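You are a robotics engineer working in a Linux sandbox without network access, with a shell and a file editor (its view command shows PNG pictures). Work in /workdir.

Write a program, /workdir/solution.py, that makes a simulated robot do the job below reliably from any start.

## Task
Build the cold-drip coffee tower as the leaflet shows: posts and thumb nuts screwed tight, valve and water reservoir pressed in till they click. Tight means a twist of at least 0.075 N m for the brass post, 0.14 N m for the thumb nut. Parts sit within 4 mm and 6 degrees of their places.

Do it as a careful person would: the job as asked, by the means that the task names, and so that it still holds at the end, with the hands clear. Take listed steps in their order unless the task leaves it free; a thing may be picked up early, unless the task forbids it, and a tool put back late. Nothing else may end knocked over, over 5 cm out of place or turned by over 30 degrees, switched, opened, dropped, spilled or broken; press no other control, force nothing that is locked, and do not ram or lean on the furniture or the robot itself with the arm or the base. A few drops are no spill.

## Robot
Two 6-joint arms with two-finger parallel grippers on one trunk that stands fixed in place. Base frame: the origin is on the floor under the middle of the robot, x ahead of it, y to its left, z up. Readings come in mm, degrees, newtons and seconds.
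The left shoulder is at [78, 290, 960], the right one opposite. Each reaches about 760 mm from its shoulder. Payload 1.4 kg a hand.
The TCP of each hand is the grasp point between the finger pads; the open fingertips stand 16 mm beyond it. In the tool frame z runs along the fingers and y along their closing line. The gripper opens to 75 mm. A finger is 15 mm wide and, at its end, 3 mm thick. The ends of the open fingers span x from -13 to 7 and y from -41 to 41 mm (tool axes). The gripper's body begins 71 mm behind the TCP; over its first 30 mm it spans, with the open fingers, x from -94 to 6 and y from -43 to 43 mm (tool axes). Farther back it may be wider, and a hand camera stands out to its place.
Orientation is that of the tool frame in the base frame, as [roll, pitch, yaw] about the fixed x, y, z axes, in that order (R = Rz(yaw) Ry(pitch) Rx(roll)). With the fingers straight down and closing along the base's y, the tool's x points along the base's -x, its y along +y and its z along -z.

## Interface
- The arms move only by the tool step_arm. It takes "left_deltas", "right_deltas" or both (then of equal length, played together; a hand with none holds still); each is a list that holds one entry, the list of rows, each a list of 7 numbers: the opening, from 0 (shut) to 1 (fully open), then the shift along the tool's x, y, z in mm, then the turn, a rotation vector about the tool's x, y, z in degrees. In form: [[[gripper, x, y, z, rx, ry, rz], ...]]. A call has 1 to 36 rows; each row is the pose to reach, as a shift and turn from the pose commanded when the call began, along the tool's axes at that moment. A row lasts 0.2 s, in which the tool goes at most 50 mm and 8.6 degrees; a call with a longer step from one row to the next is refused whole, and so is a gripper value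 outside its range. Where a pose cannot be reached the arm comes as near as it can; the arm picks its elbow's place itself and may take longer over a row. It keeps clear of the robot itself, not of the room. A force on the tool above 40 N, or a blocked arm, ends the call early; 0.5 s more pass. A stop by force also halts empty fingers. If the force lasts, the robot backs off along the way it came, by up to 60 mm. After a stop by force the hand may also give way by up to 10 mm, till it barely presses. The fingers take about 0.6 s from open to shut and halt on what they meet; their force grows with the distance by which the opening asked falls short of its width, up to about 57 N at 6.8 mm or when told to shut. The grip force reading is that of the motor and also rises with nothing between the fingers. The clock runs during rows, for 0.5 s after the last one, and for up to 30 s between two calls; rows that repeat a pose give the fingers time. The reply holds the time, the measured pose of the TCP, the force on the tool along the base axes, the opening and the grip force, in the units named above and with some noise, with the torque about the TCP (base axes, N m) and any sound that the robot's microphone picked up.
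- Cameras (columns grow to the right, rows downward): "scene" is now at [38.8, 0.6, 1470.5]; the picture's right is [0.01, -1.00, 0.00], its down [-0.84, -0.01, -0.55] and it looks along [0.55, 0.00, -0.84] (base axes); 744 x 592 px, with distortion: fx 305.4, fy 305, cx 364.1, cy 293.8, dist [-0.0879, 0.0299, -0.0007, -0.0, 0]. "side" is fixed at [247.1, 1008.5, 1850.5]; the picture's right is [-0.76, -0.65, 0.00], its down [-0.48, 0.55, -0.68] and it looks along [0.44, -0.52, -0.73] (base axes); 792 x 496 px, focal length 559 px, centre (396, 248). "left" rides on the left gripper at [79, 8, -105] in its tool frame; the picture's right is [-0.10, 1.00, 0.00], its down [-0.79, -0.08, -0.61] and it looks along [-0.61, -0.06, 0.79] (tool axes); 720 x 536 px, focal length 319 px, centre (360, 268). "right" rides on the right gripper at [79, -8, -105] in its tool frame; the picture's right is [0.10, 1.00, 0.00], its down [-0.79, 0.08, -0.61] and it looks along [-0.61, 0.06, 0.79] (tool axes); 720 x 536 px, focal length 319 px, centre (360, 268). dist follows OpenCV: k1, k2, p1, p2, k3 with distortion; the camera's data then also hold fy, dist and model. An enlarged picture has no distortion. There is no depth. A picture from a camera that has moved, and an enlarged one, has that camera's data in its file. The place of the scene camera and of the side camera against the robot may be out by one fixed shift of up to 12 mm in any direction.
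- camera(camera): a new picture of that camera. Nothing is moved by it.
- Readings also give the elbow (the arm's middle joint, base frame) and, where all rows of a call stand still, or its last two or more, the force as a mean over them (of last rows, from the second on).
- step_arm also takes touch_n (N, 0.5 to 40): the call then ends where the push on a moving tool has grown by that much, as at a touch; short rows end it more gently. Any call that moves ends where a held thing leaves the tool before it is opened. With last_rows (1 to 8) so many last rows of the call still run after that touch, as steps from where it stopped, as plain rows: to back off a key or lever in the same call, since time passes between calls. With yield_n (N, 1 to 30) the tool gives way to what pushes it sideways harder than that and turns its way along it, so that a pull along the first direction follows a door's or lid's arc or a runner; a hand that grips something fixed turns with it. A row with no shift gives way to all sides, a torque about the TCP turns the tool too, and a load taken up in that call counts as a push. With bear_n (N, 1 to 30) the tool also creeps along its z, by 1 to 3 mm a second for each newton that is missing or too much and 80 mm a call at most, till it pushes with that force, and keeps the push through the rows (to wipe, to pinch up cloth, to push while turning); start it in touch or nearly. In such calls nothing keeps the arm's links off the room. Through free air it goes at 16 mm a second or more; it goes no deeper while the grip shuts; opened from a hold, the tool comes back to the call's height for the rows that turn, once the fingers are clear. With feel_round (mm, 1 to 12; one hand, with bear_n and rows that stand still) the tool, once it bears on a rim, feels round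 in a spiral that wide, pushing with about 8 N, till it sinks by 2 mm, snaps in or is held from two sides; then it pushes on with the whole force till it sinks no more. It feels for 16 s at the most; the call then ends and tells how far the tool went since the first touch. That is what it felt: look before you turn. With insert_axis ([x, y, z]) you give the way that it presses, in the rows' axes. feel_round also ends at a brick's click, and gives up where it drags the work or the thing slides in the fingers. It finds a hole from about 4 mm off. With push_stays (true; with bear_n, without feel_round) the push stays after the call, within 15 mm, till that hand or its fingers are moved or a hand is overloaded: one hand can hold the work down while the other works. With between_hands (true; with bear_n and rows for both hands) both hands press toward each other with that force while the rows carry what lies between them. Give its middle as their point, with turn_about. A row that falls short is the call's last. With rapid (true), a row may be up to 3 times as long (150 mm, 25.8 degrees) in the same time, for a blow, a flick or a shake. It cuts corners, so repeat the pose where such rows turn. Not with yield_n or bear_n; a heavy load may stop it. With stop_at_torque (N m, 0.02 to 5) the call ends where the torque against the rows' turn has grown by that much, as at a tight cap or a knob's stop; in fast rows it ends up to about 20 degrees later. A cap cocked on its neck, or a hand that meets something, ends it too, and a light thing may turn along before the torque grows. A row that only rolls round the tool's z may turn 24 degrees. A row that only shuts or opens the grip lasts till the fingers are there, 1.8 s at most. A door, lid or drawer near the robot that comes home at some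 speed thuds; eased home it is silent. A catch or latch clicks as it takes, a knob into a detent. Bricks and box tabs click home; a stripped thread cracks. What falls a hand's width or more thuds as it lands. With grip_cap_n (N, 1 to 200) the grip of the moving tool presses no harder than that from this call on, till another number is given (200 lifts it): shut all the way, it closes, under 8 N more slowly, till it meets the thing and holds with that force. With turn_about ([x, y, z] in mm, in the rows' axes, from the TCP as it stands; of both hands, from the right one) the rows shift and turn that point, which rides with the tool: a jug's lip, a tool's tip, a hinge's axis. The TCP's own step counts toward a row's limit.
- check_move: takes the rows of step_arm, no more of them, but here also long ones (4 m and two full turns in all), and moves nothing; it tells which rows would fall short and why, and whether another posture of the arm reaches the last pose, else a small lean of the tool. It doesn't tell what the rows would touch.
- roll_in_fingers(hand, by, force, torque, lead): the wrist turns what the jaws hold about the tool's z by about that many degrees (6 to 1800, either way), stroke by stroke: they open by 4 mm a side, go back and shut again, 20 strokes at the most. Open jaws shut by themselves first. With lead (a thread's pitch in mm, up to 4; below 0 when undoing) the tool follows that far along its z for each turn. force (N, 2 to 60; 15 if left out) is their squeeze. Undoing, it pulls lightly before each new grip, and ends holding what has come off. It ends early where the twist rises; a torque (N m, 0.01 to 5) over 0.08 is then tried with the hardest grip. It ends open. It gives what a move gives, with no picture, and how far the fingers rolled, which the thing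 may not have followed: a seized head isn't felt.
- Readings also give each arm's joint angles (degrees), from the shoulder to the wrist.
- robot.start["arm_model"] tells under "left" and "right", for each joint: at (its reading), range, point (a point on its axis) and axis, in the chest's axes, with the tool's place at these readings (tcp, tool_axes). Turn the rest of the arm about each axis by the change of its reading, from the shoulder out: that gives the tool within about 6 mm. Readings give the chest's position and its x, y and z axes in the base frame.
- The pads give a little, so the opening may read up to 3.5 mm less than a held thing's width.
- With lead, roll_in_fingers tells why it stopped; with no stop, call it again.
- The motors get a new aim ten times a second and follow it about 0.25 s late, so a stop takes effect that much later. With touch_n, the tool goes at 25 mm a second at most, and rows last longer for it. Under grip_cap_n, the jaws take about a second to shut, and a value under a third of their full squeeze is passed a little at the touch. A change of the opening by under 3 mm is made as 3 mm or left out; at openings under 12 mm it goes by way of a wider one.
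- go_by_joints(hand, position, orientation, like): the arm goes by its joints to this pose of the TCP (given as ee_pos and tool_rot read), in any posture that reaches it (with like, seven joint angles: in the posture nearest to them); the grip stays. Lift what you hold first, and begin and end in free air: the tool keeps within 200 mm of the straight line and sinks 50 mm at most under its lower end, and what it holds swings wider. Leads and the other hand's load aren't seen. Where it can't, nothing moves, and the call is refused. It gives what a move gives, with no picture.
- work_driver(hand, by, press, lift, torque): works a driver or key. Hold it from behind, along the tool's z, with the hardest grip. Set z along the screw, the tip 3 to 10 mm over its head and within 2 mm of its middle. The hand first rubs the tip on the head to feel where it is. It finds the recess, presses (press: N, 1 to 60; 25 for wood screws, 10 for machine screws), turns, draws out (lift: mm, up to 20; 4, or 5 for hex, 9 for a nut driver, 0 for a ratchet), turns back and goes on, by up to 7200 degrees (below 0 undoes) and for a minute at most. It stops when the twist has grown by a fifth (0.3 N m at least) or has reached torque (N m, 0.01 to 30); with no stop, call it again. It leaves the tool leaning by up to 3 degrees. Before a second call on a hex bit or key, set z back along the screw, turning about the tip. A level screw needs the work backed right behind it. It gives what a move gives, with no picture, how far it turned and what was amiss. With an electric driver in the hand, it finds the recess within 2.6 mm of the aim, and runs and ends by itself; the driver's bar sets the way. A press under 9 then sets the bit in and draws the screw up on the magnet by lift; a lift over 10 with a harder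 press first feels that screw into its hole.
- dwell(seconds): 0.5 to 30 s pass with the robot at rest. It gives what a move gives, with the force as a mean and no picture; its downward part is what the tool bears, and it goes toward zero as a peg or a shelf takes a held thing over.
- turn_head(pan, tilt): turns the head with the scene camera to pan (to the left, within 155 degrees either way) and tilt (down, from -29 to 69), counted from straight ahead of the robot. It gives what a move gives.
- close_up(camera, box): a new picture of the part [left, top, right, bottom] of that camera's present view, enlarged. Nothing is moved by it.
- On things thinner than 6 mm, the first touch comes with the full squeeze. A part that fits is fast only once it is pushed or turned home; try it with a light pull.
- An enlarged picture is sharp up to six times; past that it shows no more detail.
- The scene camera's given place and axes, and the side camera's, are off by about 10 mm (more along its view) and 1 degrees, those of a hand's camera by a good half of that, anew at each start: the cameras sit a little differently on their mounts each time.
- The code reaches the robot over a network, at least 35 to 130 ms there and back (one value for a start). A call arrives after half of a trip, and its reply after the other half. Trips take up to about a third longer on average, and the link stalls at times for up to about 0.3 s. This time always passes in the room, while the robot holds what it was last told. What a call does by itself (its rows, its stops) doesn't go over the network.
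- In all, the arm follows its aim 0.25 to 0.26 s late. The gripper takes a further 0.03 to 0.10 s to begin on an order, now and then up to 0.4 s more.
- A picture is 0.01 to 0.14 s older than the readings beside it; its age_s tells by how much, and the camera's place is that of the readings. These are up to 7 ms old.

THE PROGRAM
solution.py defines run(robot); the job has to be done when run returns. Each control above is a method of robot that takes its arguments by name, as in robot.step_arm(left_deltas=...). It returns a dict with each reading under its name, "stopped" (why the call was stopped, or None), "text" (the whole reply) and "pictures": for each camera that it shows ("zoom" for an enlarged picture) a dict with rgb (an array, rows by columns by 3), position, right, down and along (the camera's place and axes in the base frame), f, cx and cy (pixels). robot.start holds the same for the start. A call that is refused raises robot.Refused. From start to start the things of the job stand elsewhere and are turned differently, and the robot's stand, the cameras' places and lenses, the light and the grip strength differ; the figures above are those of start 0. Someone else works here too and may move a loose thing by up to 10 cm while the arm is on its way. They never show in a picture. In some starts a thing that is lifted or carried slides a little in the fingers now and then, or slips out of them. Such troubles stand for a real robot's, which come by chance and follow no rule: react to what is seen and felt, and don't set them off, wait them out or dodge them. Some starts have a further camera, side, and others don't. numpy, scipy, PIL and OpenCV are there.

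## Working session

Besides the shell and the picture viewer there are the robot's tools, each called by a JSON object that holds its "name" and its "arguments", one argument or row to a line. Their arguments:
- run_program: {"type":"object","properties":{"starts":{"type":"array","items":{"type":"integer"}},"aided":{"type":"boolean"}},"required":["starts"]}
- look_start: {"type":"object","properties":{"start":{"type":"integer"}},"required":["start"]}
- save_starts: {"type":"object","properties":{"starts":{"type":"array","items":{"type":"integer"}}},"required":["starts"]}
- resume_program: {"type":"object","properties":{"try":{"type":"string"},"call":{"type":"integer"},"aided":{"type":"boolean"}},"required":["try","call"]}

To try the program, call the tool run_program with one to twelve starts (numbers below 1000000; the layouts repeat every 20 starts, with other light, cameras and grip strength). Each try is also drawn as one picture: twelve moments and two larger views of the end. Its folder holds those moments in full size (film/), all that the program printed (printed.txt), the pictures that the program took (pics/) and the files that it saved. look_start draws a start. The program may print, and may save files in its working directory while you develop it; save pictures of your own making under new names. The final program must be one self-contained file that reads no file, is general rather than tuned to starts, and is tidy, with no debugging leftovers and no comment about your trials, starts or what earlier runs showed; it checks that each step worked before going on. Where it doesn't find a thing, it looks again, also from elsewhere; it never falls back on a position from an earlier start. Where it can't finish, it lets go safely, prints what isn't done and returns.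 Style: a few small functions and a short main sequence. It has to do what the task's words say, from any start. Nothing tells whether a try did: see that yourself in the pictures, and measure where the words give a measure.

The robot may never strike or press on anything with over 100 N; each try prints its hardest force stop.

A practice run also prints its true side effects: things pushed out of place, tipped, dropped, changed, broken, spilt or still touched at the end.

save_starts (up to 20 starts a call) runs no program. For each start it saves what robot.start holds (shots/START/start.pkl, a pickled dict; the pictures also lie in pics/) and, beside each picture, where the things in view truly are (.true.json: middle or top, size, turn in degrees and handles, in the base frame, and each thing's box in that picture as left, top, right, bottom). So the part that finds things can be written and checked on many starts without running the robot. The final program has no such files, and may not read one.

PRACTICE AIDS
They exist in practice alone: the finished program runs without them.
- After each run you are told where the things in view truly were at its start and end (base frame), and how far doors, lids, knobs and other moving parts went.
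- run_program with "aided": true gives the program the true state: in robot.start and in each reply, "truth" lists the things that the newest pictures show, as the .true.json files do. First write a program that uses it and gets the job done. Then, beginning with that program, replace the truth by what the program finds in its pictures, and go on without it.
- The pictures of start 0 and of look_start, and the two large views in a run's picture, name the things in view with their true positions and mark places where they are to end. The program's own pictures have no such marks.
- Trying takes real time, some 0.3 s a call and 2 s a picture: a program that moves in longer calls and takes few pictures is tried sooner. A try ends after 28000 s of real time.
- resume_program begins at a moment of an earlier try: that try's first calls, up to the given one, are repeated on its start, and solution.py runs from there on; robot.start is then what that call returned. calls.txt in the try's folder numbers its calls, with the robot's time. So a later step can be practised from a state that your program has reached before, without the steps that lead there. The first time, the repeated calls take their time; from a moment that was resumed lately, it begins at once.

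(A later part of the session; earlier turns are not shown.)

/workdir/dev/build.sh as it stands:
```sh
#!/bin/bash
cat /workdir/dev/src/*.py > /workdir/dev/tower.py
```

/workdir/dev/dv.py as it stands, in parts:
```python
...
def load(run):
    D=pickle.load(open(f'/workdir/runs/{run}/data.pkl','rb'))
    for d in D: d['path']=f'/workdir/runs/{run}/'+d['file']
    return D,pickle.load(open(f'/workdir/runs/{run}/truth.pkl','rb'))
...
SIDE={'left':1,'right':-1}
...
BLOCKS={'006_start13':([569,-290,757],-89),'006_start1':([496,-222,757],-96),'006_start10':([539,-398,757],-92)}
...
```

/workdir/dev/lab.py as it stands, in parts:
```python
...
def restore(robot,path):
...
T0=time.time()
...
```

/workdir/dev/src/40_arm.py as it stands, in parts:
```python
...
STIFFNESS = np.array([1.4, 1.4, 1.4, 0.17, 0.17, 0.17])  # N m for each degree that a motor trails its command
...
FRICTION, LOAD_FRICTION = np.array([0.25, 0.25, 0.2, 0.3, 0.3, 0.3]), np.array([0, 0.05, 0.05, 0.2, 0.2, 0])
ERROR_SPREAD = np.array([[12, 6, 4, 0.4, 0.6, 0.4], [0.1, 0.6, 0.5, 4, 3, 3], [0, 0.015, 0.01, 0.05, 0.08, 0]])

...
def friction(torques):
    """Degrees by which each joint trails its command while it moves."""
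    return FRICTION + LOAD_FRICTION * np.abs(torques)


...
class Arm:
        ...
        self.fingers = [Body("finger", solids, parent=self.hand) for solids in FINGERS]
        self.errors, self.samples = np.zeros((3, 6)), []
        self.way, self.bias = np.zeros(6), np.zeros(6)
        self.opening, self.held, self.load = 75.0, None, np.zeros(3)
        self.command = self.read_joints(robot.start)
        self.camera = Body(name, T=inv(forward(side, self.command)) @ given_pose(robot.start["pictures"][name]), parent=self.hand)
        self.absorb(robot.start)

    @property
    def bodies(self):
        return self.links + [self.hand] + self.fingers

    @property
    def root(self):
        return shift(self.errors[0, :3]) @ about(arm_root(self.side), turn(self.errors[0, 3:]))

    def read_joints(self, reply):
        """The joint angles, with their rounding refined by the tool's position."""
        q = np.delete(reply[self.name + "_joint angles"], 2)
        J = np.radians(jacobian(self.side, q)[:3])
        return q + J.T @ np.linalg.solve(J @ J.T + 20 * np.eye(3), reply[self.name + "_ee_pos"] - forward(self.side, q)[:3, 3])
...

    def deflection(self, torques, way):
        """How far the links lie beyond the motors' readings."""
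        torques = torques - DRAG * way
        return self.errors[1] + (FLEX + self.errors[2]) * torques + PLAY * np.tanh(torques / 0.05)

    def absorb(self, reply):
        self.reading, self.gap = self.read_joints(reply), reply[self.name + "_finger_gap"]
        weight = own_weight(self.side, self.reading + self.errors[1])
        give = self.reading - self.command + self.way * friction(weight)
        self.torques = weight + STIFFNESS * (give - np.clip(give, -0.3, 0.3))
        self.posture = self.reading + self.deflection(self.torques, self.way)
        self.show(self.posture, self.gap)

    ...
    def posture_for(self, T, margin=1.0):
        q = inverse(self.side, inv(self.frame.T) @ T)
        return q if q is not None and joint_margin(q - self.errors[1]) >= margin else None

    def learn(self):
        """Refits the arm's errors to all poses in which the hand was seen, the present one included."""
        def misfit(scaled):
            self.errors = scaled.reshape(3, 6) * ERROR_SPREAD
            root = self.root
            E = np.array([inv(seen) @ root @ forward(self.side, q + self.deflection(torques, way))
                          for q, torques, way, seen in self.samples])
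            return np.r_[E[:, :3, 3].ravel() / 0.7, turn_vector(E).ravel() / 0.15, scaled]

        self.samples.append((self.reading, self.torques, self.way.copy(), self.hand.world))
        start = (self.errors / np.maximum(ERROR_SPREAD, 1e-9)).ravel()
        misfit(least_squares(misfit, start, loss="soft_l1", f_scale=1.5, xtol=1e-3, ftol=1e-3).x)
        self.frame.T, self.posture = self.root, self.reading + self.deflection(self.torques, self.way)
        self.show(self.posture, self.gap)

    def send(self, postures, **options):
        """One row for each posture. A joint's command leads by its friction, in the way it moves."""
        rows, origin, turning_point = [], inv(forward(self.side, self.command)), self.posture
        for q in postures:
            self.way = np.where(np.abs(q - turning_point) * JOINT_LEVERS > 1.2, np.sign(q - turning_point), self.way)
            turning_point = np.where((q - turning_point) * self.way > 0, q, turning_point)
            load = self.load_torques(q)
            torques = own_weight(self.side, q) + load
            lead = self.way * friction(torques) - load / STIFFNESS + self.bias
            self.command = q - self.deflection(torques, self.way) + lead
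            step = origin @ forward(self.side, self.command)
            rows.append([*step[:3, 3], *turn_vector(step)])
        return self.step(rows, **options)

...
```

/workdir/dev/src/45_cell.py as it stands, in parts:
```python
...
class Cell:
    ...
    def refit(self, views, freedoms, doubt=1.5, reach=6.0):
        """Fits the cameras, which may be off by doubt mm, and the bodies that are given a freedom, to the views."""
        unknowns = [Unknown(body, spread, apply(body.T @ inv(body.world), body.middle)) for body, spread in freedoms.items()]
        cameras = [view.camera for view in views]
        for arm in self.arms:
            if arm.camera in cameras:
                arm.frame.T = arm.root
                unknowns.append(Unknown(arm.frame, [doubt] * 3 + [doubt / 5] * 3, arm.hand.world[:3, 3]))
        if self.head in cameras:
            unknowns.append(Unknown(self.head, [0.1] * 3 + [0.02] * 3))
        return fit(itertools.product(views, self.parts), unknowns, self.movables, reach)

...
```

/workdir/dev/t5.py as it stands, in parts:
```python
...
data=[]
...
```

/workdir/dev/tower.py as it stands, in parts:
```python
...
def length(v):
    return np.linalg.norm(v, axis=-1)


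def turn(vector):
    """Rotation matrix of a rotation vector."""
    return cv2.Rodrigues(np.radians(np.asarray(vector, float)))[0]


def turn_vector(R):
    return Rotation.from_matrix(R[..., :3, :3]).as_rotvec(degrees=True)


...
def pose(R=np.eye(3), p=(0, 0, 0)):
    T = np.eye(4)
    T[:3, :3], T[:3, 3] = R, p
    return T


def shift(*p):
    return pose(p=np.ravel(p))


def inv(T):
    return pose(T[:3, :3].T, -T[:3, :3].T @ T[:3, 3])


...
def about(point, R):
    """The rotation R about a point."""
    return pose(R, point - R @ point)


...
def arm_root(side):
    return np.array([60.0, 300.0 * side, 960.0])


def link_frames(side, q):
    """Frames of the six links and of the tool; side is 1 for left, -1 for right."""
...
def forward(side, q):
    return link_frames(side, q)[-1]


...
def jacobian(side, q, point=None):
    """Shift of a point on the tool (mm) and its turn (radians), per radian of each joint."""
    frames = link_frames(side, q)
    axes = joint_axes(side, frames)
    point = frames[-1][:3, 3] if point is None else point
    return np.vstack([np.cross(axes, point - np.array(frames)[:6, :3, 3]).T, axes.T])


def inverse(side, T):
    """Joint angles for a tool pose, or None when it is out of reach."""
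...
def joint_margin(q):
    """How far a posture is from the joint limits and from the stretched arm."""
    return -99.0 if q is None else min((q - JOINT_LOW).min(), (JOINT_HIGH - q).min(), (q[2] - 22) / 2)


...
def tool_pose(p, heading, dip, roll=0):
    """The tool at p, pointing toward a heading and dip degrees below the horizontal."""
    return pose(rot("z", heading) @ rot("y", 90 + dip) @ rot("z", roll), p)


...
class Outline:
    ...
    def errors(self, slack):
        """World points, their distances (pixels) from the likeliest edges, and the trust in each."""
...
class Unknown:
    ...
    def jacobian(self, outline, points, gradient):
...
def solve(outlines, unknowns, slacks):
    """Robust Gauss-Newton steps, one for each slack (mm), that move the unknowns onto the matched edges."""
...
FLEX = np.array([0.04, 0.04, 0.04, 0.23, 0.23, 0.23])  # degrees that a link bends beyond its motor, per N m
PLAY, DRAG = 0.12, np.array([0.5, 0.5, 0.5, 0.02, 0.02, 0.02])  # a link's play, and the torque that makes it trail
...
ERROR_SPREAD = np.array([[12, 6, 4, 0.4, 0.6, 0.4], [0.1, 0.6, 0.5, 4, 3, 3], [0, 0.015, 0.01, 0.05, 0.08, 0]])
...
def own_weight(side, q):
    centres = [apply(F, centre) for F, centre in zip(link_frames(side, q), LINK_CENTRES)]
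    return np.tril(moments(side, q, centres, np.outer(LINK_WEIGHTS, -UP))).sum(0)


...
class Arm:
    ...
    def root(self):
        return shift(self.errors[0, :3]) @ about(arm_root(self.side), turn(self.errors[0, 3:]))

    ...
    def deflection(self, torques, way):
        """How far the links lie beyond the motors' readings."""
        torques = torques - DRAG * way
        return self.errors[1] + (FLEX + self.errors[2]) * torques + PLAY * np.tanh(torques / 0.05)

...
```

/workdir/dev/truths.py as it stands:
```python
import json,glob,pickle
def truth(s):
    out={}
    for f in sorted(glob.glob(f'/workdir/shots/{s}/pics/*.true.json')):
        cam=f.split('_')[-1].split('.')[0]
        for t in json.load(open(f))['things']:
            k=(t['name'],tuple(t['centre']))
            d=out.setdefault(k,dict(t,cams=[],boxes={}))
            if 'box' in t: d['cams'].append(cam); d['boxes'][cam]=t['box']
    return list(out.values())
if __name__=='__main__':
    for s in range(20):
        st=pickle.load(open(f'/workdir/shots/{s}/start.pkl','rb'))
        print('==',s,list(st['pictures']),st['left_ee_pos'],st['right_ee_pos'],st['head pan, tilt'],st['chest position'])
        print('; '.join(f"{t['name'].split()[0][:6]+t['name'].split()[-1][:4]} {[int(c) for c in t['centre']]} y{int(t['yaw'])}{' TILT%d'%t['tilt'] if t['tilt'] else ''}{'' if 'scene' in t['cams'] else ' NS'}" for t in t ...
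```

```bash
cd /workdir/dev; export OMP_NUM_THREADS=1 OPENBLAS_NUM_THREADS=1; cat > t17.py <<'E'
from dv import *
S=pickle.load(open('../runs/015_start13/S.pkl','rb'))
P6=lambda v:pose(turn(v[3:]),v[:3])
def defl(s,x):
    t=s['tq']-DRAG*s['way'];return x[:6]*3+(FLEX+x[6:12]*[0,.02,.02,.1,.1,0])*t+PLAY*np.tanh(t/.05)
def m_root(s,x): return shift(arm_root(1))@P6(x[18:24]*[15,15,15,1,1,1])@shift(-arm_root(1))@forward(1,s['q']+defl(s,x))
def dls(q,d,lam,w):
    J=jacobian(1,q);J=J*np.r_[[1e-3]*3,[w]*3][:,None]
    return np.degrees(J.T@np.linalg.solve(J@J.T+lam**2*np.eye(6),np.r_[d[:3]/1000,np.radians(d[3:])*w]))
def m_dls(s,x):
    q=s['q']+defl(s,x);return forward(1,q+dls(q,x[18:24]*[15,15,15,1,1,1],.03*np.exp(x[24]),np.exp(x[25])))
def m_dls_back(s,x):
    q0=s['q']+defl(s,x);q=q0
    for _ in range(6): q=q0+dls(q,x[18:24]*[15,15,15,1,1,1],.03*np.exp(x[24]),np.exp(x[25]))
    return forward(1,q)
def m_links(s,x):
    F=link_frames(1,s['q']+defl(s,x));T=F[-1]
    for k in range(5,0,-1): T=F[k-1]@P6(x[18+6*k:24+6*k]*[10,10,10,2,2,2])@inv(F[k-1])@T
    return shift(arm_root(1))@P6(x[18:24]*[15,15,15,1,1,1])@shift(-arm_root(1))@T
def go(m,n,show=False):
    def res(x,raw=False):
        E=np.array([inv(m(s,x)@P6(x[12:18]*[1,1,1,.3,.3,.3]))@s['T'] for s in S]);r=np.c_[E[:,:3,3],turn_vector(E)]
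        return r if raw else np.r_[(r*[1,1,1,4,4,4]).ravel()/.5,x]
    x=least_squares(res,np.zeros(n),method='lm',xtol=1e-4,ftol=1e-4).x;e=res(x,True)
    print(m.__name__,'%.2f/%.3f'%(e[:,:3].std(),e[:,3:].std()),'off',x[:6]*3,'flex',x[6:12],'mount',x[12:18],'shift',x[18:24]*[15,15,15,1,1,1],x[24:26])
    print(length(e[:,:3]).round(1))
if __name__=='__main__':
  go(m_root,24);go(m_dls,26);go(m_dls_back,26);go(m_links,54)
E
python t17.py
```

```text
m_root 1.13/0.127 off [-0.74 -0.02 -0.43  5.38 -2.65 -2.75] flex [ 0.    1.4  -0.02  1.    0.57  0.  ] mount [-1.7  -0.4   2.2   0.54 -0.18  0.18] shift [18.78  2.59 -5.41 -0.23 -0.92  0.08] []
[5.8 4.  0.8 3.3 0.9 1.8 1.9 3.2 2.8 2.4 1.1 1.5 0.8 0.8 0.8 1.6 0.7 0.8 0.7 1.2 0.6 0.6 1.  0.8 1.7 0.5 1.4 1.2 0.6 1.6]
m_dls 0.95/0.146 off [-0.61 -0.79  0.25  5.   -2.75 -2.59] flex [ 0.    1.17 -0.95 -0.06 -0.76  0.  ] mount [-1.29  0.54  0.9   0.35 -0.31 -0.05] shift [23.06  1.64 -2.95  0.43 -0.49  0.01] [-0.47  0.81]
[4.8 3.1 1.  1.5 1.5 1.5 1.8 0.3 2.  1.7 2.5 1.4 1.1 1.5 1.2 1.1 0.4 0.6 0.3 1.4 0.8 0.4 1.4 0.3 1.9 0.3 2.  1.  0.5 1.3]
m_dls_back 0.97/0.142 off [-0.7  -0.76  0.35  5.04 -2.74 -2.61] flex [ 0.    1.05 -1.13 -0.02 -1.42  0.  ] mount [-1.35  0.87  1.26  0.29 -0.28 -0.1 ] shift [22.95  1.77 -2.36  0.33 -0.63 -0.08] [0.07 1.15]
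[4.3 2.5 1.9 1.6 1.9 1.9 1.8 0.4 2.4 2.3 2.5 1.3 1.2 1.6 1.2 0.8 0.8 0.7 0.3 1.2 0.9 0.4 2.1 0.4 1.6 0.5 2.  1.1 0.7 1.4]
m_links 0.85/0.088 off [-0.3   0.04  0.39  2.97 -1.48 -1.63] flex [ 0.    1.28  0.74 -0.26 -0.76  0.  ] mount [-1.43 -0.4   0.02  0.2   0.03  0.15] shift [17.1  -2.17 -1.58  0.23 -0.85  0.03] [-0.43  0.13]
[4.3 2.8 1.  3.2 1.6 1.3 1.  2.2 0.4 0.4 1.5 0.5 0.6 1.1 0.9 0.7 0.8 0.6 0.5 1.  0.6 0.9 1.3 1.1 0.6 0.7 1.4 1.1 0.6 1.5]
```

```bash
cd /workdir/dev; export OMP_NUM_THREADS=1 OPENBLAS_NUM_THREADS=1; cat > t18.py <<'E'
from lab import *
S=pickle.load(open('../runs/015_start13/S.pkl','rb'))
cell=restore(None,'/workdir/runs/011_start13/cal.pkl');a=cell.arms[0]
print(a.errors)
C=[dict(q=q,tq=t,way=w,T=T) for q,t,w,T in a.samples]
np.set_printoptions(precision=1)
for s in C+S:
    q=s['q']+a.deflection(s['tq'],s['way']);T0=forward(1,q);qm=inverse(1,a.root@T0);qt=inverse(1,s['T'])
    print(s['q'].round(),'shift seen',s['T'][:3,3]-T0[:3,3],turn_vector(s['T']@inv(T0)),'dq seen',qt-q,'pred',None if qm is None else (qm-q)[1:4])
E
python t18.py
```

```text
[[22.22  1.71 -3.62 -0.07 -0.63  0.67]
 [-0.03 -0.21  0.26  4.76 -2.59 -2.79]
 [-0.   -0.   -0.   -0.01 -0.03  0.  ]]
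[ 42.   4. 117.  33.  90.   1.] shift seen [25.8  4.6 -0.8] [-0.1 -0.6  0.7] dq seen [-3.5  3.2 -3.2 -0.4 -0.7 -2.8] pred [ 3.1 -3.2 -0.3]
[ 43. -11. 137.  13.  73. -56.] shift seen [23.9  3.1 -0.5] [-0.1 -0.6  0.6] dq seen [-3.7  3.6 -2.8 -0.4 -1.5 -2.9] pred [ 3.8 -2.8 -0.4]
[ 42.   3. 116.  46.  90.  18.] shift seen [24.7  4.1 -1.4] [-0.1 -0.6  0.7] dq seen [-3.6  3.  -3.  -0.5 -0.2 -2.9] pred [ 3.1 -3.1 -0.4]
[ 54.   5. 115.  32. 113.  20.] shift seen [25.5  4.8 -0.9] [-0.  -0.6  0.7] dq seen [-3.8  2.2 -1.9 -1.8 -0.8 -3.3] pred [ 2.2 -2.  -1.8]
[ 55.   0. 124.  14. 130.  73.] shift seen [26.2  5.4 -0.2] [-0.1 -0.7  0.6] dq seen [-4.1  2.1 -1.3 -3.5 -1.7 -3.8] pred [ 2.1 -1.4 -3.4]
[ 45.  13. 119.  -6.  94.   5.] shift seen [26.9  4.9  0.7] [ 0.  -0.7  0.7] dq seen [-3.1  2.9 -3.6  0.2 -1.5 -1.9] pred [ 2.8 -3.4  0. ]
[  42.   55.   32.   65.   84. -101.] shift seen [16.3  8.4 -2.1] [ 0.2 -0.   0.9] dq seen [ -1.7   6.3 -11.7   5.6  -0.2  -0.9] pred None
[ 41.  53.  35.  51.  75. -95.] shift seen [18.5  8.8 -2.2] [ 0.2 -0.1  0.9] dq seen [ -1.8   6.3 -11.5   5.6  -0.4  -0.9] pred None
[ 59.  57.  38.  72. 121.  96.] shift seen [27.8  7.4 -1.3] [-0.  -0.7  0.6] dq seen [-2.9  3.2 -5.5  0.7  0.3 -2.7] pred [ 4.8 -9.   2.7]
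[ 56.  49.  42.  50. 101. -83.] shift seen [26.3  6.  -0.5] [ 0.1 -0.6  0.7] dq seen [-2.5  4.8 -8.4  3.  -0.5 -1.8] pred [ 5.  -9.1  3.4]
[ 49.  51.  44.  64. 117.  55.] shift seen [26.8  7.4 -0. ] [-0.  -0.6  0.6] dq seen [-2.6  4.7 -8.5  2.5 -0.1 -2.3] pred [  5.4 -10.    3.3]
[ 64.  54.  47.  67. 134.  73.] shift seen [27.7  5.2 -0.8] [-0.1 -0.7  0.5] dq seen [-2.9  1.9 -3.  -1.4  0.3 -3.3] pred [ 2.2 -3.9 -0.7]
[ 67.  49.  51.  56. 136.  98.] shift seen [28.4  5.7 -1.8] [ 0.1 -0.7  0.5] dq seen [-3.   1.2 -1.3 -2.6 -0.2 -3.6] pred [ 1.5 -2.2 -1.7]
[ 65.  45.  54.  48. 122. -85.] shift seen [26.8  4.8 -1.5] [ 0.2 -0.6  0.6] dq seen [-2.8  2.4 -3.4 -0.3 -0.4 -2.5] pred [ 1.9 -3.  -0.5]
[28. 52. 57. 46. 68. 64.] shift seen [23.4  8.3 -0.6] [-0.  -0.3  0.8] dq seen [-2.   5.2 -9.6  4.6 -0.2 -1.2] pred [  6.5 -12.4   5.9]
[25. 50. 60. 37. 54. 59.] shift seen [23.6  7.5 -0.8] [ 0.  -0.3  0.8] dq seen [-1.8  5.4 -9.9  5.  -0.3 -1.2] pred [  6.2 -12.    6. ]
[ 70.  52.  63.  36. 145.  40.] shift seen [28.6  5.5 -2.3] [ 0.3 -0.6  0.4] dq seen [-3.1  1.  -0.6 -3.8 -0.5 -4.4] pred [ 0.9 -1.  -3.2]
[ 67.  53.  67.  42. 154.  91.] shift seen [29.3  5.6 -0.1] [ 0.1 -0.8  0.3] dq seen [-3.2  0.3  0.3 -6.3 -0.  -6.2] pred [ 0.6 -0.5 -4.9]
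[ 58.  39.  71.  39. 117.  73.] shift seen [28.   5.6 -1.3] [ 0.1 -0.7  0.6] dq seen [-2.9  2.3 -3.2 -0.4 -0.5 -2.6] pred [ 2.2 -3.5 -0.1]
[ 66.  46.  74.  55. 150.  82.] shift seen [28.3  6.5 -0.6] [ 0.2 -0.6  0.5] dq seen [-3.4  0.4 -0.2 -4.9  0.6 -5.4] pred [ 0.6 -0.9 -4.1]
[ 65.  43.  76.  28. 128.  34.] shift seen [29.   5.2 -1.2] [ 0.2 -0.6  0.6] dq seen [-3.2  1.8 -2.4 -1.3 -0.7 -3.1] pred [ 1.5 -2.1 -1.4]
[ 67.  42.  81.  27. 152. 101.] shift seen [28.6  5.7 -0.4] [ 0.1 -0.8  0.3] dq seen [-3.2  0.7  0.  -5.8 -0.7 -5.6] pred [ 0.8 -0.6 -4.6]
[ 49.  34.  84.  48. 129.  75.] shift seen [27.   7.  -0.6] [-0.1 -0.6  0.7] dq seen [-3.1  2.3 -3.3 -1.2 -0.1 -3.1] pred [ 2.4 -3.7 -0.8]
[ 47.  30.  86.  14. 101.  65.] shift seen [28.   6.4 -0.1] [ 0.  -0.7  0.7] dq seen [-2.7  3.  -4.4  0.7 -1.1 -1.8] pred [ 2.9 -4.4  0.8]
[ 58.  33.  89.  11. 132.  50.] shift seen [28.7  6.3  0.3] [ 0.1 -0.7  0.6] dq seen [-3.2  2.  -2.6 -1.7 -1.3 -3. ] pred [ 2.  -2.6 -1.4]
[ 46.  37.  93.  12. 109.  39.] shift seen [28.8  6.8  0.1] [ 0.1 -0.7  0.7] dq seen [-2.9  2.9 -4.7  0.8 -0.8 -2.3] pred [ 2.7 -4.5  0.8]
[ 54.  31.  96.  21. 119.  72.] shift seen [28.2  6.3 -1.2] [-0.1 -0.6  0.6] dq seen [-3.3  2.2 -2.7 -1.1 -0.8 -2.9] pred [ 2.1 -3.1 -0.7]
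[ 52.  26.  99.   9. 125.  46.] shift seen [27.6  6.1 -0.2] [ 0.  -0.6  0.5] dq seen [-3.1  2.4 -3.1 -1.1 -1.4 -2.6] pred [ 2.3 -3.  -1. ]
[ 63.  35. 102.  24. 155.  48.] shift seen [28.3  5.6  0.1] [ 0.1 -0.8  0.3] dq seen [-3.7  0.7 -0.  -7.3 -0.3 -7.3] pred [ 0.8 -0.5 -6.1]
[ 57.  28. 106. -18. 105.  46.] shift seen [28.9  4.9  0.1] [ 0.1 -0.5  0.8] dq seen [-3.2  2.3 -3.4  0.5 -1.8 -1.7] pred [ 2.1 -3.   0.1]
[ 60.  47. 109. -47. 108.  30.] shift seen [30.9  5.2 -0.4] [ 0.  -0.7  0.7] dq seen [-3.4  1.9 -3.5  0.8 -2.2 -1.7] pred [ 1.7 -3.2  0.7]
[ 53.  24. 112.  -6. 123.  38.] shift seen [28.1  5.5 -0.2] [-0.  -0.6  0.6] dq seen [-3.4  2.4 -2.9 -1.2 -1.7 -2.7] pred [ 2.2 -2.8 -1.1]
[ 28.  33. 116. -35.  76.  32.] shift seen [28.1  7.3  1.6] [-0.1 -0.6  0.8] dq seen [-2.4  3.  -5.7  2.4 -1.2 -1. ] pred [ 2.9 -5.5  2.2]
[ 46.  33. 118. -28. 117.  44.] shift seen [28.4  6.8 -0.2] [-0.  -0.5  0.6] dq seen [-3.3  2.5 -3.9  0.2 -1.8 -2.1] pred [ 2.3 -3.9  0.2]
[ 42.  21. 121. -22.  92.  64.] shift seen [28.2  6.1 -0.3] [-0.1 -0.5  0.7] dq seen [-3.1  3.  -4.1  0.7 -1.8 -1.6] pred [ 2.8 -4.   0.7]
[ 30.  32. 125. -42.  63.  -2.] shift seen [28.   5.3  1.2] [-0.1 -0.5  0.8] dq seen [-2.5  2.7 -5.5  2.9 -1.4 -1.2] pred [ 2.6 -5.1  2.6]
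```

```bash
cd /workdir/dev; export OMP_NUM_THREADS=1 OPENBLAS_NUM_THREADS=1; cat > t19.py <<'E'
from lab import *
L=pickle.load(open('../runs/015_start13/log.pkl','rb'))
print(np.array([length(forward(1,l['j'])[:3,3]-l['pos']) for l in L if l['arm']=='left']))
S=pickle.load(open('../runs/015_start13/S.pkl','rb'))
cell=restore(None,'/workdir/runs/011_start13/cal.pkl');a=cell.arms[0]
S=S+[dict(q=q,tq=t,way=w,T=T) for q,t,w,T in a.samples]
P6=lambda v:pose(turn(v[3:]),v[:3])
def defl(s,x):
    t=s['tq']-DRAG*s['way'];return x[:6]*3+(FLEX+x[6:12]*[0,.02,.02,.1,.1,0])*t+PLAY*np.tanh(t/.05)
def dls(q,d,lam,w):
    J=jacobian(1,q);J=J*np.r_[[1e-3]*3,[w]*3][:,None]
    return np.degrees(J.T@np.linalg.solve(J@J.T+lam**2*np.eye(6),np.r_[d[:3]/1000,np.radians(d[3:])*w]))
def ik(q,T,n,lam,w):
    for _ in range(n):
        F=forward(1,q);q=q+dls(q,np.r_[T[:3,3]-F[:3,3],turn_vector(T@inv(F))],lam,w)
    return q
def root(x): return shift(arm_root(1))@P6(x[18:24]*[15,15,15,1,1,1])@shift(-arm_root(1))
def mk(n,rev):
    def m(s,x):
        T=s['T']@P6(x[12:18]*[1,1,1,.3,.3,.3]);lam,w=.03*np.exp(x[24]),.5*np.exp(x[25])
        if rev:
            q=inverse(1,T)
            if q is None: q=inverse(1,s['T'])
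            q=q-defl(s,x);return inv(forward(1,ik(q,inv(root(x))@forward(1,q),n,lam,w)))@forward(1,s['q'])
        q=s['q']+defl(s,x);return inv(forward(1,ik(q,root(x)@forward(1,q),n,lam,w)))@T
    m.__name__=f'n{n}rev{rev}';return m
def go(m,n):
    def res(x,raw=False):
        E=np.array([m(s,x) for s in S]);r=np.c_[E[:,:3,3],turn_vector(E)]
        return r if raw else np.r_[(r*[1,1,1,4,4,4]).ravel()/.5,x]
    x=least_squares(res,np.zeros(n),method='lm',xtol=1e-4,ftol=1e-4).x;e=res(x,True)
    print(m.__name__,'%.2f/%.3f'%(e[:,:3].std(),e[:,3:].std()),'off',x[:6]*3,'flex',x[6:12],'mount',x[12:18],'shift',x[18:24]*[15,15,15,1,1,1],x[24:])
    print(length(e[:,:3]).round(1));return x,e
if __name__=='__main__':
  for n in (1,2):
    for rev in (0,1): go(mk(n,rev),26)
E
python t19.py
```

```text
[0.31 0.32 0.88 0.79 0.19 0.32 0.24 0.5  0.28 0.34 0.51 0.75 0.49 0.73 0.32 0.49 0.72 0.62 0.33 0.77 0.58 0.25 0.45 0.43 1.09 0.44 0.52 0.55 0.42 0.29 0.86 0.5  0.43
 0.37 0.51]
n1rev0 0.69/0.119 off [-0.48 -0.29  0.23  5.05 -2.72 -2.59] flex [ 0.    1.15 -0.63  0.02  1.64  0.  ] mount [ 1.1  -0.28 -0.99 -0.3   0.17 -0.01] shift [22.39  1.15 -4.08 -0.03 -0.89  0.15] [-0.3   1.44]
[3.9 2.  1.1 2.1 1.4 1.4 0.8 1.  1.2 0.8 1.6 0.9 0.5 1.1 0.2 0.7 0.8 0.7 0.6 0.8 0.6 0.5 1.2 0.8 0.5 0.5 1.3 1.1 0.4 0.7 0.8 1.2 0.9 0.8 0.3 0.5]
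n1rev1 0.76/0.102 off [-2.48 -0.06  0.4   4.96 -2.53 -2.67] flex [ 0.    0.69 -0.62  0.05 -0.37  0.  ] mount [ 1.06 -0.82 -1.66 -0.07  0.04  0.08] shift [22.44  0.84 -3.02 -0.15 -1.09 -1.82] [0.1  1.59]
[3.8 1.5 2.2 1.7 2.  1.9 0.9 0.7 2.2 2.2 1.8 0.8 0.8 1.  0.4 0.7 0.8 0.6 0.5 0.6 0.7 0.7 1.5 0.8 0.3 0.7 1.  1.  0.7 0.7 1.2 1.3 0.7 0.6 0.8 0.4]
n2rev0 0.68/0.112 off [-1.33 -0.21  0.38  4.95 -2.68 -2.62] flex [ 0.    1.07 -0.62 -0.06  1.34  0.  ] mount [ 1.06 -0.47 -0.98 -0.26  0.16  0.03] shift [22.56  1.51 -3.87 -0.12 -0.97 -0.7 ] [0.5  1.57]
[3.6 1.5 1.6 2.1 1.6 1.5 0.8 0.7 1.7 1.5 1.6 0.8 0.6 0.9 0.3 0.7 0.9 0.6 0.6 0.9 0.7 0.5 0.9 0.9 0.5 0.5 1.4 1.1 0.5 0.6 0.8 1.2 0.9 0.8 0.3 0.3]
n2rev1 0.71/0.097 off [ 0.67 -0.23  0.36  5.03 -2.55 -2.68] flex [ 0.    0.97 -0.67 -0.01 -0.05  0.  ] mount [ 1.06 -0.71 -1.42 -0.09  0.02  0.07] shift [22.07  2.11 -3.52 -0.06 -1.01  1.34] [0.48 1.5 ]
[3.7 1.5 1.9 1.7 1.6 1.7 0.8 0.8 2.3 2.2 1.6 0.6 0.6 0.7 0.2 0.6 0.9 0.6 0.5 0.7 0.6 0.6 0.9 0.9 0.4 0.6 1.  1.  0.6 0.6 1.1 1.  0.7 0.6 0.7 0.3]
```

```bash
cd /workdir/dev; export OMP_NUM_THREADS=1 OPENBLAS_NUM_THREADS=1; cat > t20.py <<'E'
from t19 import *
def mk(cap,aff,damp,norm=np.inf):
    def m(s,x):
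        T=s['T']@P6(x[12:18]*[1,1,1,.3,.3,.3]);lam,w=(.02*np.exp(x[24]),.5*np.exp(x[25])) if damp else (1e-4,1)
        q=s['q']+defl(s,x);F=forward(1,q);G=root(x)@F
        d=np.r_[G[:3,3]-F[:3,3]+aff*.02*x[27:36].reshape(3,3)@(F[:3,3]-[400,0,900]),turn_vector(G@inv(F))]
        dq=dls(q,d,lam,w)
        if cap: dq*=min(1,(11.5+2*x[26])/np.linalg.norm(dq,norm))
        return inv(forward(1,q+dq))@T
    m.__name__=f'cap{cap} aff{aff} damp{damp}';return m
for k in [(1,0,0),(1,0,1),(0,1,1),(1,1,1),(1,1,1,2)]: x,e=go(mk(*k),36)
E
python t20.py
```

```text
[0.31 0.32 0.88 0.79 0.19 0.32 0.24 0.5  0.28 0.34 0.51 0.75 0.49 0.73 0.32 0.49 0.72 0.62 0.33 0.77 0.58 0.25 0.45 0.43 1.09 0.44 0.52 0.55 0.42 0.29 0.86 0.5  0.43
 0.37 0.51]
cap1 aff0 damp0 0.43/0.097 off [-1.34 -0.07  0.08  4.91 -2.64 -2.75] flex [ 0.    0.97 -0.28 -0.05  1.32  0.  ] mount [ 0.6  -0.12 -0.96 -0.29  0.03 -0.06] shift [21.5   1.8  -3.52 -0.12 -0.82 -0.62] [ 0.    0.   -1.17  0.    0.    0.    0.    0.    0.    0.    0.    0.  ]
[0.5 0.7 0.5 0.8 0.9 1.  0.5 0.6 0.7 0.2 1.3 0.9 0.4 0.7 0.1 0.7 0.6 0.3 0.5 0.8 0.7 0.4 0.8 0.7 0.6 0.4 1.  0.9 0.3 0.6 0.5 1.8 0.9 0.8 0.4 0.6]
cap1 aff0 damp1 0.43/0.097 off [-1.32 -0.08  0.09  4.91 -2.64 -2.74] flex [ 0.    0.98 -0.29 -0.07  1.36  0.  ] mount [ 0.61 -0.12 -0.93 -0.29  0.03 -0.06] shift [21.58  1.76 -3.55 -0.12 -0.82 -0.61] [-1.2   0.11 -1.18  0.    0.    0.    0.    0.    0.    0.    0.    0.  ]
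[0.5 0.6 0.5 0.9 0.9 1.  0.5 0.6 0.7 0.2 1.3 0.9 0.4 0.8 0.1 0.6 0.6 0.3 0.5 0.8 0.7 0.4 0.8 0.7 0.5 0.4 1.  0.9 0.3 0.6 0.5 1.8 0.9 0.8 0.4 0.6]
cap0 aff1 damp1 0.61/0.105 off [-0.53 -0.32 -0.16  5.13 -2.54 -2.62] flex [ 0.    1.82  0.94 -0.04  1.1   0.  ] mount [ 1.12 -0.08 -0.91 -0.31  0.15 -0.22] shift [21.72  1.91 -3.98 -0.14 -0.7   0.08] [ 0.12  1.34  0.   -0.11 -0.25 -0.22 -0.05  0.18 -0.56  0.42  0.03  0.46]
[3.2 1.3 0.9 2.1 1.3 1.2 0.6 1.1 1.1 0.8 1.2 0.6 0.5 1.  0.5 0.5 0.7 0.7 0.8 0.6 0.4 0.9 1.2 0.9 1.  0.5 0.9 0.8 0.3 0.6 0.7 1.1 1.  0.6 0.9 0.2]
cap1 aff1 damp1 0.37/0.086 off [-1.27 -0.15  0.2   4.83 -2.54 -2.73] flex [ 0.    1.23 -0.08 -0.19  1.11  0.  ] mount [ 0.64 -0.17 -0.84 -0.22  0.05 -0.06] shift [22.18  2.   -2.97 -0.18 -0.74 -0.65] [-0.9  -0.11 -0.99  0.32 -0.1  -0.24  0.16  0.11 -0.09  0.26  0.11  0.27]
[0.5 0.7 0.8 0.3 0.7 0.8 0.5 0.5 0.7 0.3 1.1 0.6 0.3 0.9 0.3 0.5 0.6 0.1 0.3 0.4 0.5 0.7 1.  0.8 0.6 0.6 0.4 1.  0.2 0.6 0.8 1.2 0.5 0.4 0.5 0.5]
cap1 aff1 damp1 0.37/0.086 off [-1.27 -0.13  0.18  4.83 -2.54 -2.73] flex [ 0.    1.21 -0.07 -0.18  1.1   0.  ] mount [ 0.65 -0.16 -0.85 -0.22  0.05 -0.06] shift [22.11  2.03 -3.   -0.19 -0.74 -0.65] [-0.97 -0.11  0.09  0.31 -0.1  -0.24  0.16  0.11 -0.1   0.26  0.11  0.26]
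[0.5 0.7 0.8 0.3 0.6 0.8 0.5 0.5 0.7 0.3 1.1 0.6 0.3 0.9 0.4 0.5 0.6 0.1 0.3 0.4 0.5 0.7 1.  0.8 0.6 0.6 0.4 1.  0.2 0.6 0.8 1.2 0.5 0.4 0.5 0.5]/workdir/dev/t20.py:8: RuntimeWarning: divide by zero encountered in scalar divide
  if cap: dq*=min(1,(11.5+2*x[26])/np.linalg.norm(dq,norm))
```

```bash
cd /workdir/dev; export OMP_NUM_THREADS=1 OPENBLAS_NUM_THREADS=1; cat > t21.py <<'E'
from t19 import *
def mk(at,kind,norm=2):
    def m(s,x):
        T=s['T']@P6(x[12:18]*[1,1,1,.3,.3,.3])
        q=s['q']+defl(s,x);F=forward(1,q);G=root(x)@F
        d={'root':np.r_[G[:3,3]-F[:3,3],turn_vector(G@inv(F))],'const':x[18:24]*[15,15,15,1,1,1],'trans':x[18:24]*[15,15,15,0,0,0],'transroot':x[18:24]*[15,15,15,0,0,0]}[kind]
        dq=dls(q if at else s['q'],d,1e-4,1)
        dq*=min(1,(11.5+2*x[24])/max(1e-6,np.linalg.norm(dq,norm)))
        R=about(arm_root(1),turn(x[21:24])) if kind=='transroot' else np.eye(4)
        return inv(R@forward(1,q+dq))@T
    m.__name__=f'at{at} {kind}';return m
for k in [(1,'root'),(0,'root'),(1,'const'),(0,'const'),(0,'trans'),(1,'trans'),(0,'transroot'),(1,'transroot')]: x,e=go(mk(*k),25)
E
python t21.py | grep -v '^\[\|^ '
```

```text
at1 root 0.43/0.097 off [-1.34 -0.06  0.07  4.91 -2.64 -2.75] flex [ 0.    0.96 -0.27 -0.05  1.32  0.  ] mount [ 0.61 -0.11 -0.96 -0.29  0.03 -0.06] shift [21.47  1.81 -3.53 -0.12 -0.82 -0.62] [-0.13]
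at0 root 0.35/0.067 off [-1.31  0.01  0.12  4.98 -2.55 -2.77] flex [ 0.    0.79 -0.31 -0.11  0.68  0.  ] mount [ 0.58 -0.24 -0.98 -0.09 -0.09 -0.  ] shift [21.25  1.41 -3.15 -0.13 -0.96 -0.57] [-0.15]
at1 const 0.64/0.106 off [-0.94 -0.48 -0.03  5.   -2.58 -2.62] flex [ 0.    1.22  0.23 -0.61  0.46  0.  ] mount [ 0.59 -0.08 -1.07 -0.26  0.07 -0.1 ] shift [20.5   0.71 -1.3   0.2  -0.52 -0.36] [0.08]
at0 const 0.60/0.084 off [-0.9  -0.44  0.01  5.13 -2.55 -2.64] flex [ 0.    0.94  0.29 -0.66  0.14  0.  ] mount [ 0.6  -0.15 -1.13 -0.13 -0.07 -0.05] shift [21.29  0.85 -0.52  0.23 -0.74 -0.23] [0.04]
at0 trans 0.71/0.149 off [-0.74 -0.66 -0.02  4.92 -2.11 -3.05] flex [ 0.    1.53  0.16 -0.33 -2.45  0.  ] mount [ 0.33  0.2  -1.63 -0.45  0.21 -0.17] shift [20.64  1.57 -1.82  0.    0.    0.  ] [0.83]
at1 trans 0.75/0.134 off [-0.76 -0.62 -0.04  4.86 -2.27 -2.98] flex [ 0.    1.58  0.09 -0.25 -1.68  0.  ] mount [ 0.34  0.23 -1.48 -0.52  0.26 -0.17] shift [20.38  1.61 -1.87  0.    0.    0.  ] [0.81]
at0 transroot 0.52/0.098 off [-0.62 -0.   -0.    5.02 -2.46 -2.74] flex [ 0.    0.99  0.39 -0.3   0.6   0.  ] mount [ 0.54  0.   -1.51 -0.3   0.09 -0.1 ] shift [21.46  1.86 -2.46 -0.08 -0.85  0.07] [1.8]
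at1 transroot 0.55/0.104 off [-0.64  0.04 -0.02  4.94 -2.6  -2.7 ] flex [ 0.    1.22  0.31 -0.1   1.56  0.  ] mount [ 0.55  0.06 -1.37 -0.39  0.15 -0.11] shift [21.12  1.81 -2.86 -0.18 -0.84  0.07] [1.66]
```

```bash
cd /workdir/dev; export OMP_NUM_THREADS=1 OPENBLAS_NUM_THREADS=1
python - <<'E'
import re
s=open('src/40_arm.py').read()
s=s.replace("ERROR_SPREAD = np.array([[12, 6, 4, 0.4, 0.6, 0.4], [0.1, 0.6, 0.5, 4, 3, 3], [0, 0.015, 0.01, 0.05, 0.08, 0]])",
"ERROR_SPREAD = np.array([[12, 6, 4, 0.4, 0.7, 0.5], [0.5, 0.5, 0.5, 4, 3, 3], [0, 0.015, 0.01, 0.05, 0.08, 0]])\nSKEW_LIMIT = 11.3")
s=s.replace('''    @property
    def root(self):
        return shift(self.errors[0, :3]) @ about(arm_root(self.side), turn(self.errors[0, 3:]))

''','')
s=s.replace('''    def deflection(self, torques, way):
        """How far the links lie beyond the motors' readings."""
        torques = torques - DRAG * way
        return self.errors[1] + (FLEX + self.errors[2]) * torques + PLAY * np.tanh(torques / 0.05)
''','''    def skew(self, reading):
        """The part of the joints' error that acts like a shift and turn of the whole arm."""
        twist = np.r_[self.errors[0, :3], np.radians(self.errors[0, 3:])]
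        change = np.degrees(np.linalg.solve(jacobian(self.side, reading, arm_root(self.side)), twist))
        return change * SKEW_LIMIT / max(length(change), SKEW_LIMIT)

    def give(self, torques, way):
        """The part of the joints' error that comes from offset, bending and play."""
        torques = torques - DRAG * way
        return self.errors[1] + (FLEX + self.errors[2]) * torques + PLAY * np.tanh(torques / 0.05)

    def true_posture(self, reading, torques, way):
        return reading + self.skew(reading) + self.give(torques, way)

    def reading_for(self, q, give, rounds=6):
        reading = q - give
        for _ in range(rounds):
            reading = q - give - self.skew(reading)
        return reading
''')
s=s.replace('''        give = self.reading - self.command + self.way * friction(weight)
        self.torques = weight + STIFFNESS * (give - np.clip(give, -0.3, 0.3))
        self.posture = self.reading + self.deflection(self.torques, self.way)
''','''        self.yielded = self.reading - self.command + self.way * friction(weight)
        self.torques = weight + STIFFNESS * (self.yielded - np.clip(self.yielded, -0.3, 0.3))
        self.posture = self.true_posture(self.reading, self.torques, self.way)
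''')
s=s.replace('''        q = inverse(self.side, inv(self.frame.T) @ T)
        return q if q is not None and joint_margin(q - self.errors[1]) >= margin else None
''','''        q = inverse(self.side, inv(self.frame.T) @ T)
        return q if self.margin(q) >= margin else None

    def margin(self, q):
        """The joint margin of a posture and, near the limits, of its reading too."""
        margin = joint_margin(q)
        return min(margin, joint_margin(self.reading_for(q, self.errors[1], 1))) if -2 < margin < 14 else margin
''')
s=s.replace('''            root = self.root
            E = np.array([inv(seen) @ root @ forward(self.side, q + self.deflection(torques, way))
                          for q, torques, way, seen in self.samples])
''','''            E = np.array([inv(seen) @ forward(self.side, self.true_posture(*state)) for *state, seen in self.samples])
''')
s=s.replace("self.frame.T, self.posture = self.root, self.reading + self.deflection(self.torques, self.way)","self.frame.T, self.posture = np.eye(4), self.true_posture(self.reading, self.torques, self.way)")
s=s.replace("self.command = q - self.deflection(torques, self.way) + lead","self.command = self.reading_for(q, self.give(torques, self.way)) + lead")
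open('src/40_arm.py','w').write(s)
s=open('src/45_cell.py').read()
s=s.replace("arm.frame.T = arm.root","arm.frame.T = np.eye(4)")
open('src/45_cell.py','w').write(s)
E
./build.sh; cat > t22.py <<'E'
from lab import *
S=pickle.load(open('../runs/015_start13/S.pkl','rb'))
cell=restore(None,'/workdir/runs/011_start13/cal.pkl');a=cell.arms[0]
def add(q,t,w,T): a.reading,a.torques,a.way=q,t,w;a.frame.T=np.eye(4);a.hand.T=T;a.learn()
def rep():
    E=np.array([inv(forward(1,a.true_posture(s['q'],s['tq'],s['way'])))@s['T'] for s in S])
    print(a.errors);print(length(E[:,:3,3]).round(1),length(turn_vector(E)).mean())
add(*a.samples.pop());rep()
for k in (8,2): s=S[k];add(s['q'],s['tq'],s['way'],s['T']);rep()
print([round(length(a.reading_for(a.true_posture(s['q'],s['tq'],s['way']),a.give(s['tq'],s['way']))-s['q']),2) for s in S[:12]])
L=pickle.load(open('../runs/015_start13/log.pkl','rb'))
D=np.array([l['cmd']-l['read']+(jacobian(1,l['read']).T@np.r_[np.array(l['F'])/1000,l['M']])/STIFFNESS for l in L if l['arm']=='left'])
print(D.mean(0),D.std(0),np.std([l['cmd']-l['read'] for l in L],0))
E
python t22.py
```

```text
[[22.19  0.91 -2.95  0.08 -0.71  0.39]
 [-0.39 -0.19  0.25  4.84 -2.52 -2.83]
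 [-0.   -0.   -0.   -0.01 -0.02  0.  ]]
[4.6 5.4 1.5 1.5 0.7 0.5 1.6 1.9 2.7 2.6 2.1 0.7 1.3 1.6 1.1 0.7 1.7 1.1 1.  1.4 1.6 0.9 1.1 0.9 1.3 1.  1.1 1.2 1.2 1.4] 0.1662071634212174
[[21.36  1.55 -2.76 -0.02 -0.86  0.15]
 [-0.68  0.16  0.06  4.81 -2.59 -2.83]
 [-0.    0.01 -0.   -0.01 -0.02  0.  ]]
[1.7 2.3 1.2 1.4 1.2 1.3 0.6 1.  0.6 0.7 0.2 1.6 0.3 1.6 0.9 1.  1.1 0.7 1.4 1.2 0.8 0.6 1.5 1.6 2.  1.  1.5 0.7 0.9 2. ] 0.1487253422022274
[[21.48  1.54 -3.29 -0.1  -0.85  0.17]
 [-0.65  0.16  0.01  4.91 -2.53 -2.85]
 [ 0.    0.01 -0.   -0.01 -0.02  0.  ]]
[1.6 2.2 0.8 1.5 0.9 0.9 0.5 1.4 0.7 0.8 0.9 1.1 0.4 1.4 0.6 0.5 1.1 0.7 1.1 1.1 0.9 0.5 1.2 1.3 1.6 0.9 1.3 0.5 0.7 1.8] 0.1450898228455655
[np.float64(0.0), np.float64(0.0), np.float64(0.0), np.float64(0.0), np.float64(0.0), np.float64(0.0), np.float64(0.0), np.float64(0.0), np.float64(0.0), np.float64(0.0), np.float64(0.0), np.float64(0.0)]
[-0.04 -0.18 -0.04 -0.64 -0.09  0.13] [0.28 0.81 0.39 1.68 0.83 0.36] [0.18 0.8  0.44 0.58 0.51 0.4 ]
```

```bash
cd /workdir/dev; export OMP_NUM_THREADS=1 OPENBLAS_NUM_THREADS=1; cat > t23.py <<'E'
from t5 import *
from lab import *
P6=lambda v:pose(turn(v[3:]),v[:3])
cell=restore(None,'/workdir/runs/011_start13/cal.pkl');k=0;out=[]
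for run in BLOCKS:
    D,_=load(run)
    for h,a in zip(SIDE,cell.arms):
        s,O,Q,G,M,lag=data[k];k+=1
        Q=np.array([np.delete(D[o['i']]['read'][h+'_joint angles'],2) for o in O]);W=np.sign(lag)
        def res(x,raw=False):
            a.errors=x[:18].reshape(3,6)*ERROR_SPREAD;Mi=inv(M@P6(x[18:]*[8,8,8,.6,.6,.6]))
            E=np.array([inv(forward(s,a.true_posture(q,own_weight(s,q+a.errors[1]),w)))@o['C']@Mi for o,q,w in zip(O,Q,W)]);r=np.c_[E[:,:3,3],turn_vector(E)]
            return r if raw else np.r_[(r*[1,1,1,4,4,4]).ravel()/.5,x]
        x=least_squares(res,np.zeros(24),method='lm',xtol=1e-3,ftol=1e-3).x;e=res(x,True)
        print(run,h,len(Q),'%.2f/%.3f'%(e[:,:3].std(),e[:,3:].std()),a.errors[0],a.errors[1],a.errors[2]*100);out.append((s,a.errors.copy()))
pickle.dump(out,open('errs.pkl','wb'))
E
python t23.py; cat > t24.py <<'E'
from lab import *
cell=restore(None,'/workdir/runs/011_start13/cal.pkl');out=pickle.load(open('errs.pkl','rb'))
def err(x):
    r=[]
    for s,E in out:
        a=cell.arms[s<0];a.errors=E;T=tool_pose((x[0],s*x[1],x[2]),s*x[3],x[4],s*x[5]);q=inverse(s,T)
        if q is None: return np.full(18,99.)
        r.append(forward(s,a.true_posture(q,own_weight(s,q+E[1]),np.zeros(6)))[:3,3]-T[:3,3])
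    return np.ravel(r)
for x0 in ([350,150,850,0,85,0],[450,250,800,0,70,0]):
    x=least_squares(err,x0,x_scale=[50,50,50,10,10,10]).x;print(x);print(err(x).reshape(6,3).round(1).T)
for x in ([300,150,1000,0,90,0],[400,300,800,0,90,0],[400,100,800,0,90,0],[300,450,850,0,90,0]): print(x);print(err(x).reshape(6,3).round(1).T)
E
python t24.py
```

```text
006_start13 left 26 0.42/0.069 [22.58  1.99 -4.71 -0.14 -1.01  0.12] [-0.61  0.08 -0.03  5.18 -2.57 -2.73] [ 0.    0.97 -0.58 -0.24  2.49  0.  ]
006_start13 right 26 0.42/0.079 [-1.45  2.2   1.44 -0.13 -0.36 -0.03] [-0.03 -0.49  0.07 -0.69  0.08 -1.58] [ 0.    0.78 -0.38 -0.11  3.05  0.  ]
006_start1 left 26 0.40/0.068 [ 4.47  2.11 -0.35 -0.26  0.17 -0.2 ] [ 0.2  -0.58 -0.25  1.06  1.5   3.98] [ 0.    0.46 -1.31 -1.61  4.59  0.  ]
006_start1 right 26 0.52/0.060 [12.04  2.35 -0.54 -0.3  -0.5  -0.08] [-0.08 -0.09 -0.31  2.95 -0.62 -2.15] [ 0.    0.71 -0.7  -3.44  0.79  0.  ]
006_start10 left 26 0.39/0.066 [19.44  6.74 -2.11  0.39 -0.95  0.36] [-0.36  0.1   0.11  4.02 -3.64  2.07] [ 0.    0.63 -1.06  0.75 -1.09  0.  ]
006_start10 right 26 0.38/0.070 [ 4.5  -0.22  1.5  -0.05 -0.46 -0.04] [-0.04  0.13 -0.14  0.75  0.08  1.97] [ 0.    0.19 -0.71  0.92 -0.57  0.  ]
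[476.62 327.24 851.82 -70.11  88.68 -49.09]
[[-0.2  0.2 -1.1  0.5  0.3 -0. ]
 [ 0.9  0.2 -0.1  1.2  0.2  0.4]
 [-0.5  1.4 -0.7  1.5  0.9  0. ]]
[420.26 302.85 810.86 -12.52  83.34 -10.65]
[[-0.3 -0.7 -1.  -0.7  0.4 -0.6]
 [ 0.8 -0.   0.1  0.7  0.1  0.4]
 [-0.9  2.  -0.6  1.3  1.   0.6]]
[300, 150, 1000, 0, 90, 0]
[[ 1.3 -0.2  1.9  1.3  0.7  2. ]
 [10.9  1.2  3.4 -3.7  6.7 -0.7]
 [ 1.3  1.1  0.5  1.6  1.5  0.7]]
[400, 300, 800, 0, 90, 0]
[[ 0.8  0.   0.3  0.7  1.8  0.6]
 [ 0.8  0.1  0.2  0.7  0.3  0.4]
 [ 1.4  1.8 -0.2  2.5  2.6  0.9]]
[400, 100, 800, 0, 90, 0]
[[ 2.4  0.2  1.1  1.6  1.7  1.5]
 [13.1  0.2  1.7 -5.7 10.7 -2.1]
 [ 1.4  0.8 -0.2  0.6  1.1 -0.4]]
[300, 450, 850, 0, 90, 0]
[[  5.   -0.3   0.1   2.6   7.    1.2]
 [-10.7   0.1  -1.2   6.8  -9.4   2.9]
 [ -1.1   1.9   0.2   2.7   1.2   1.2]]
```

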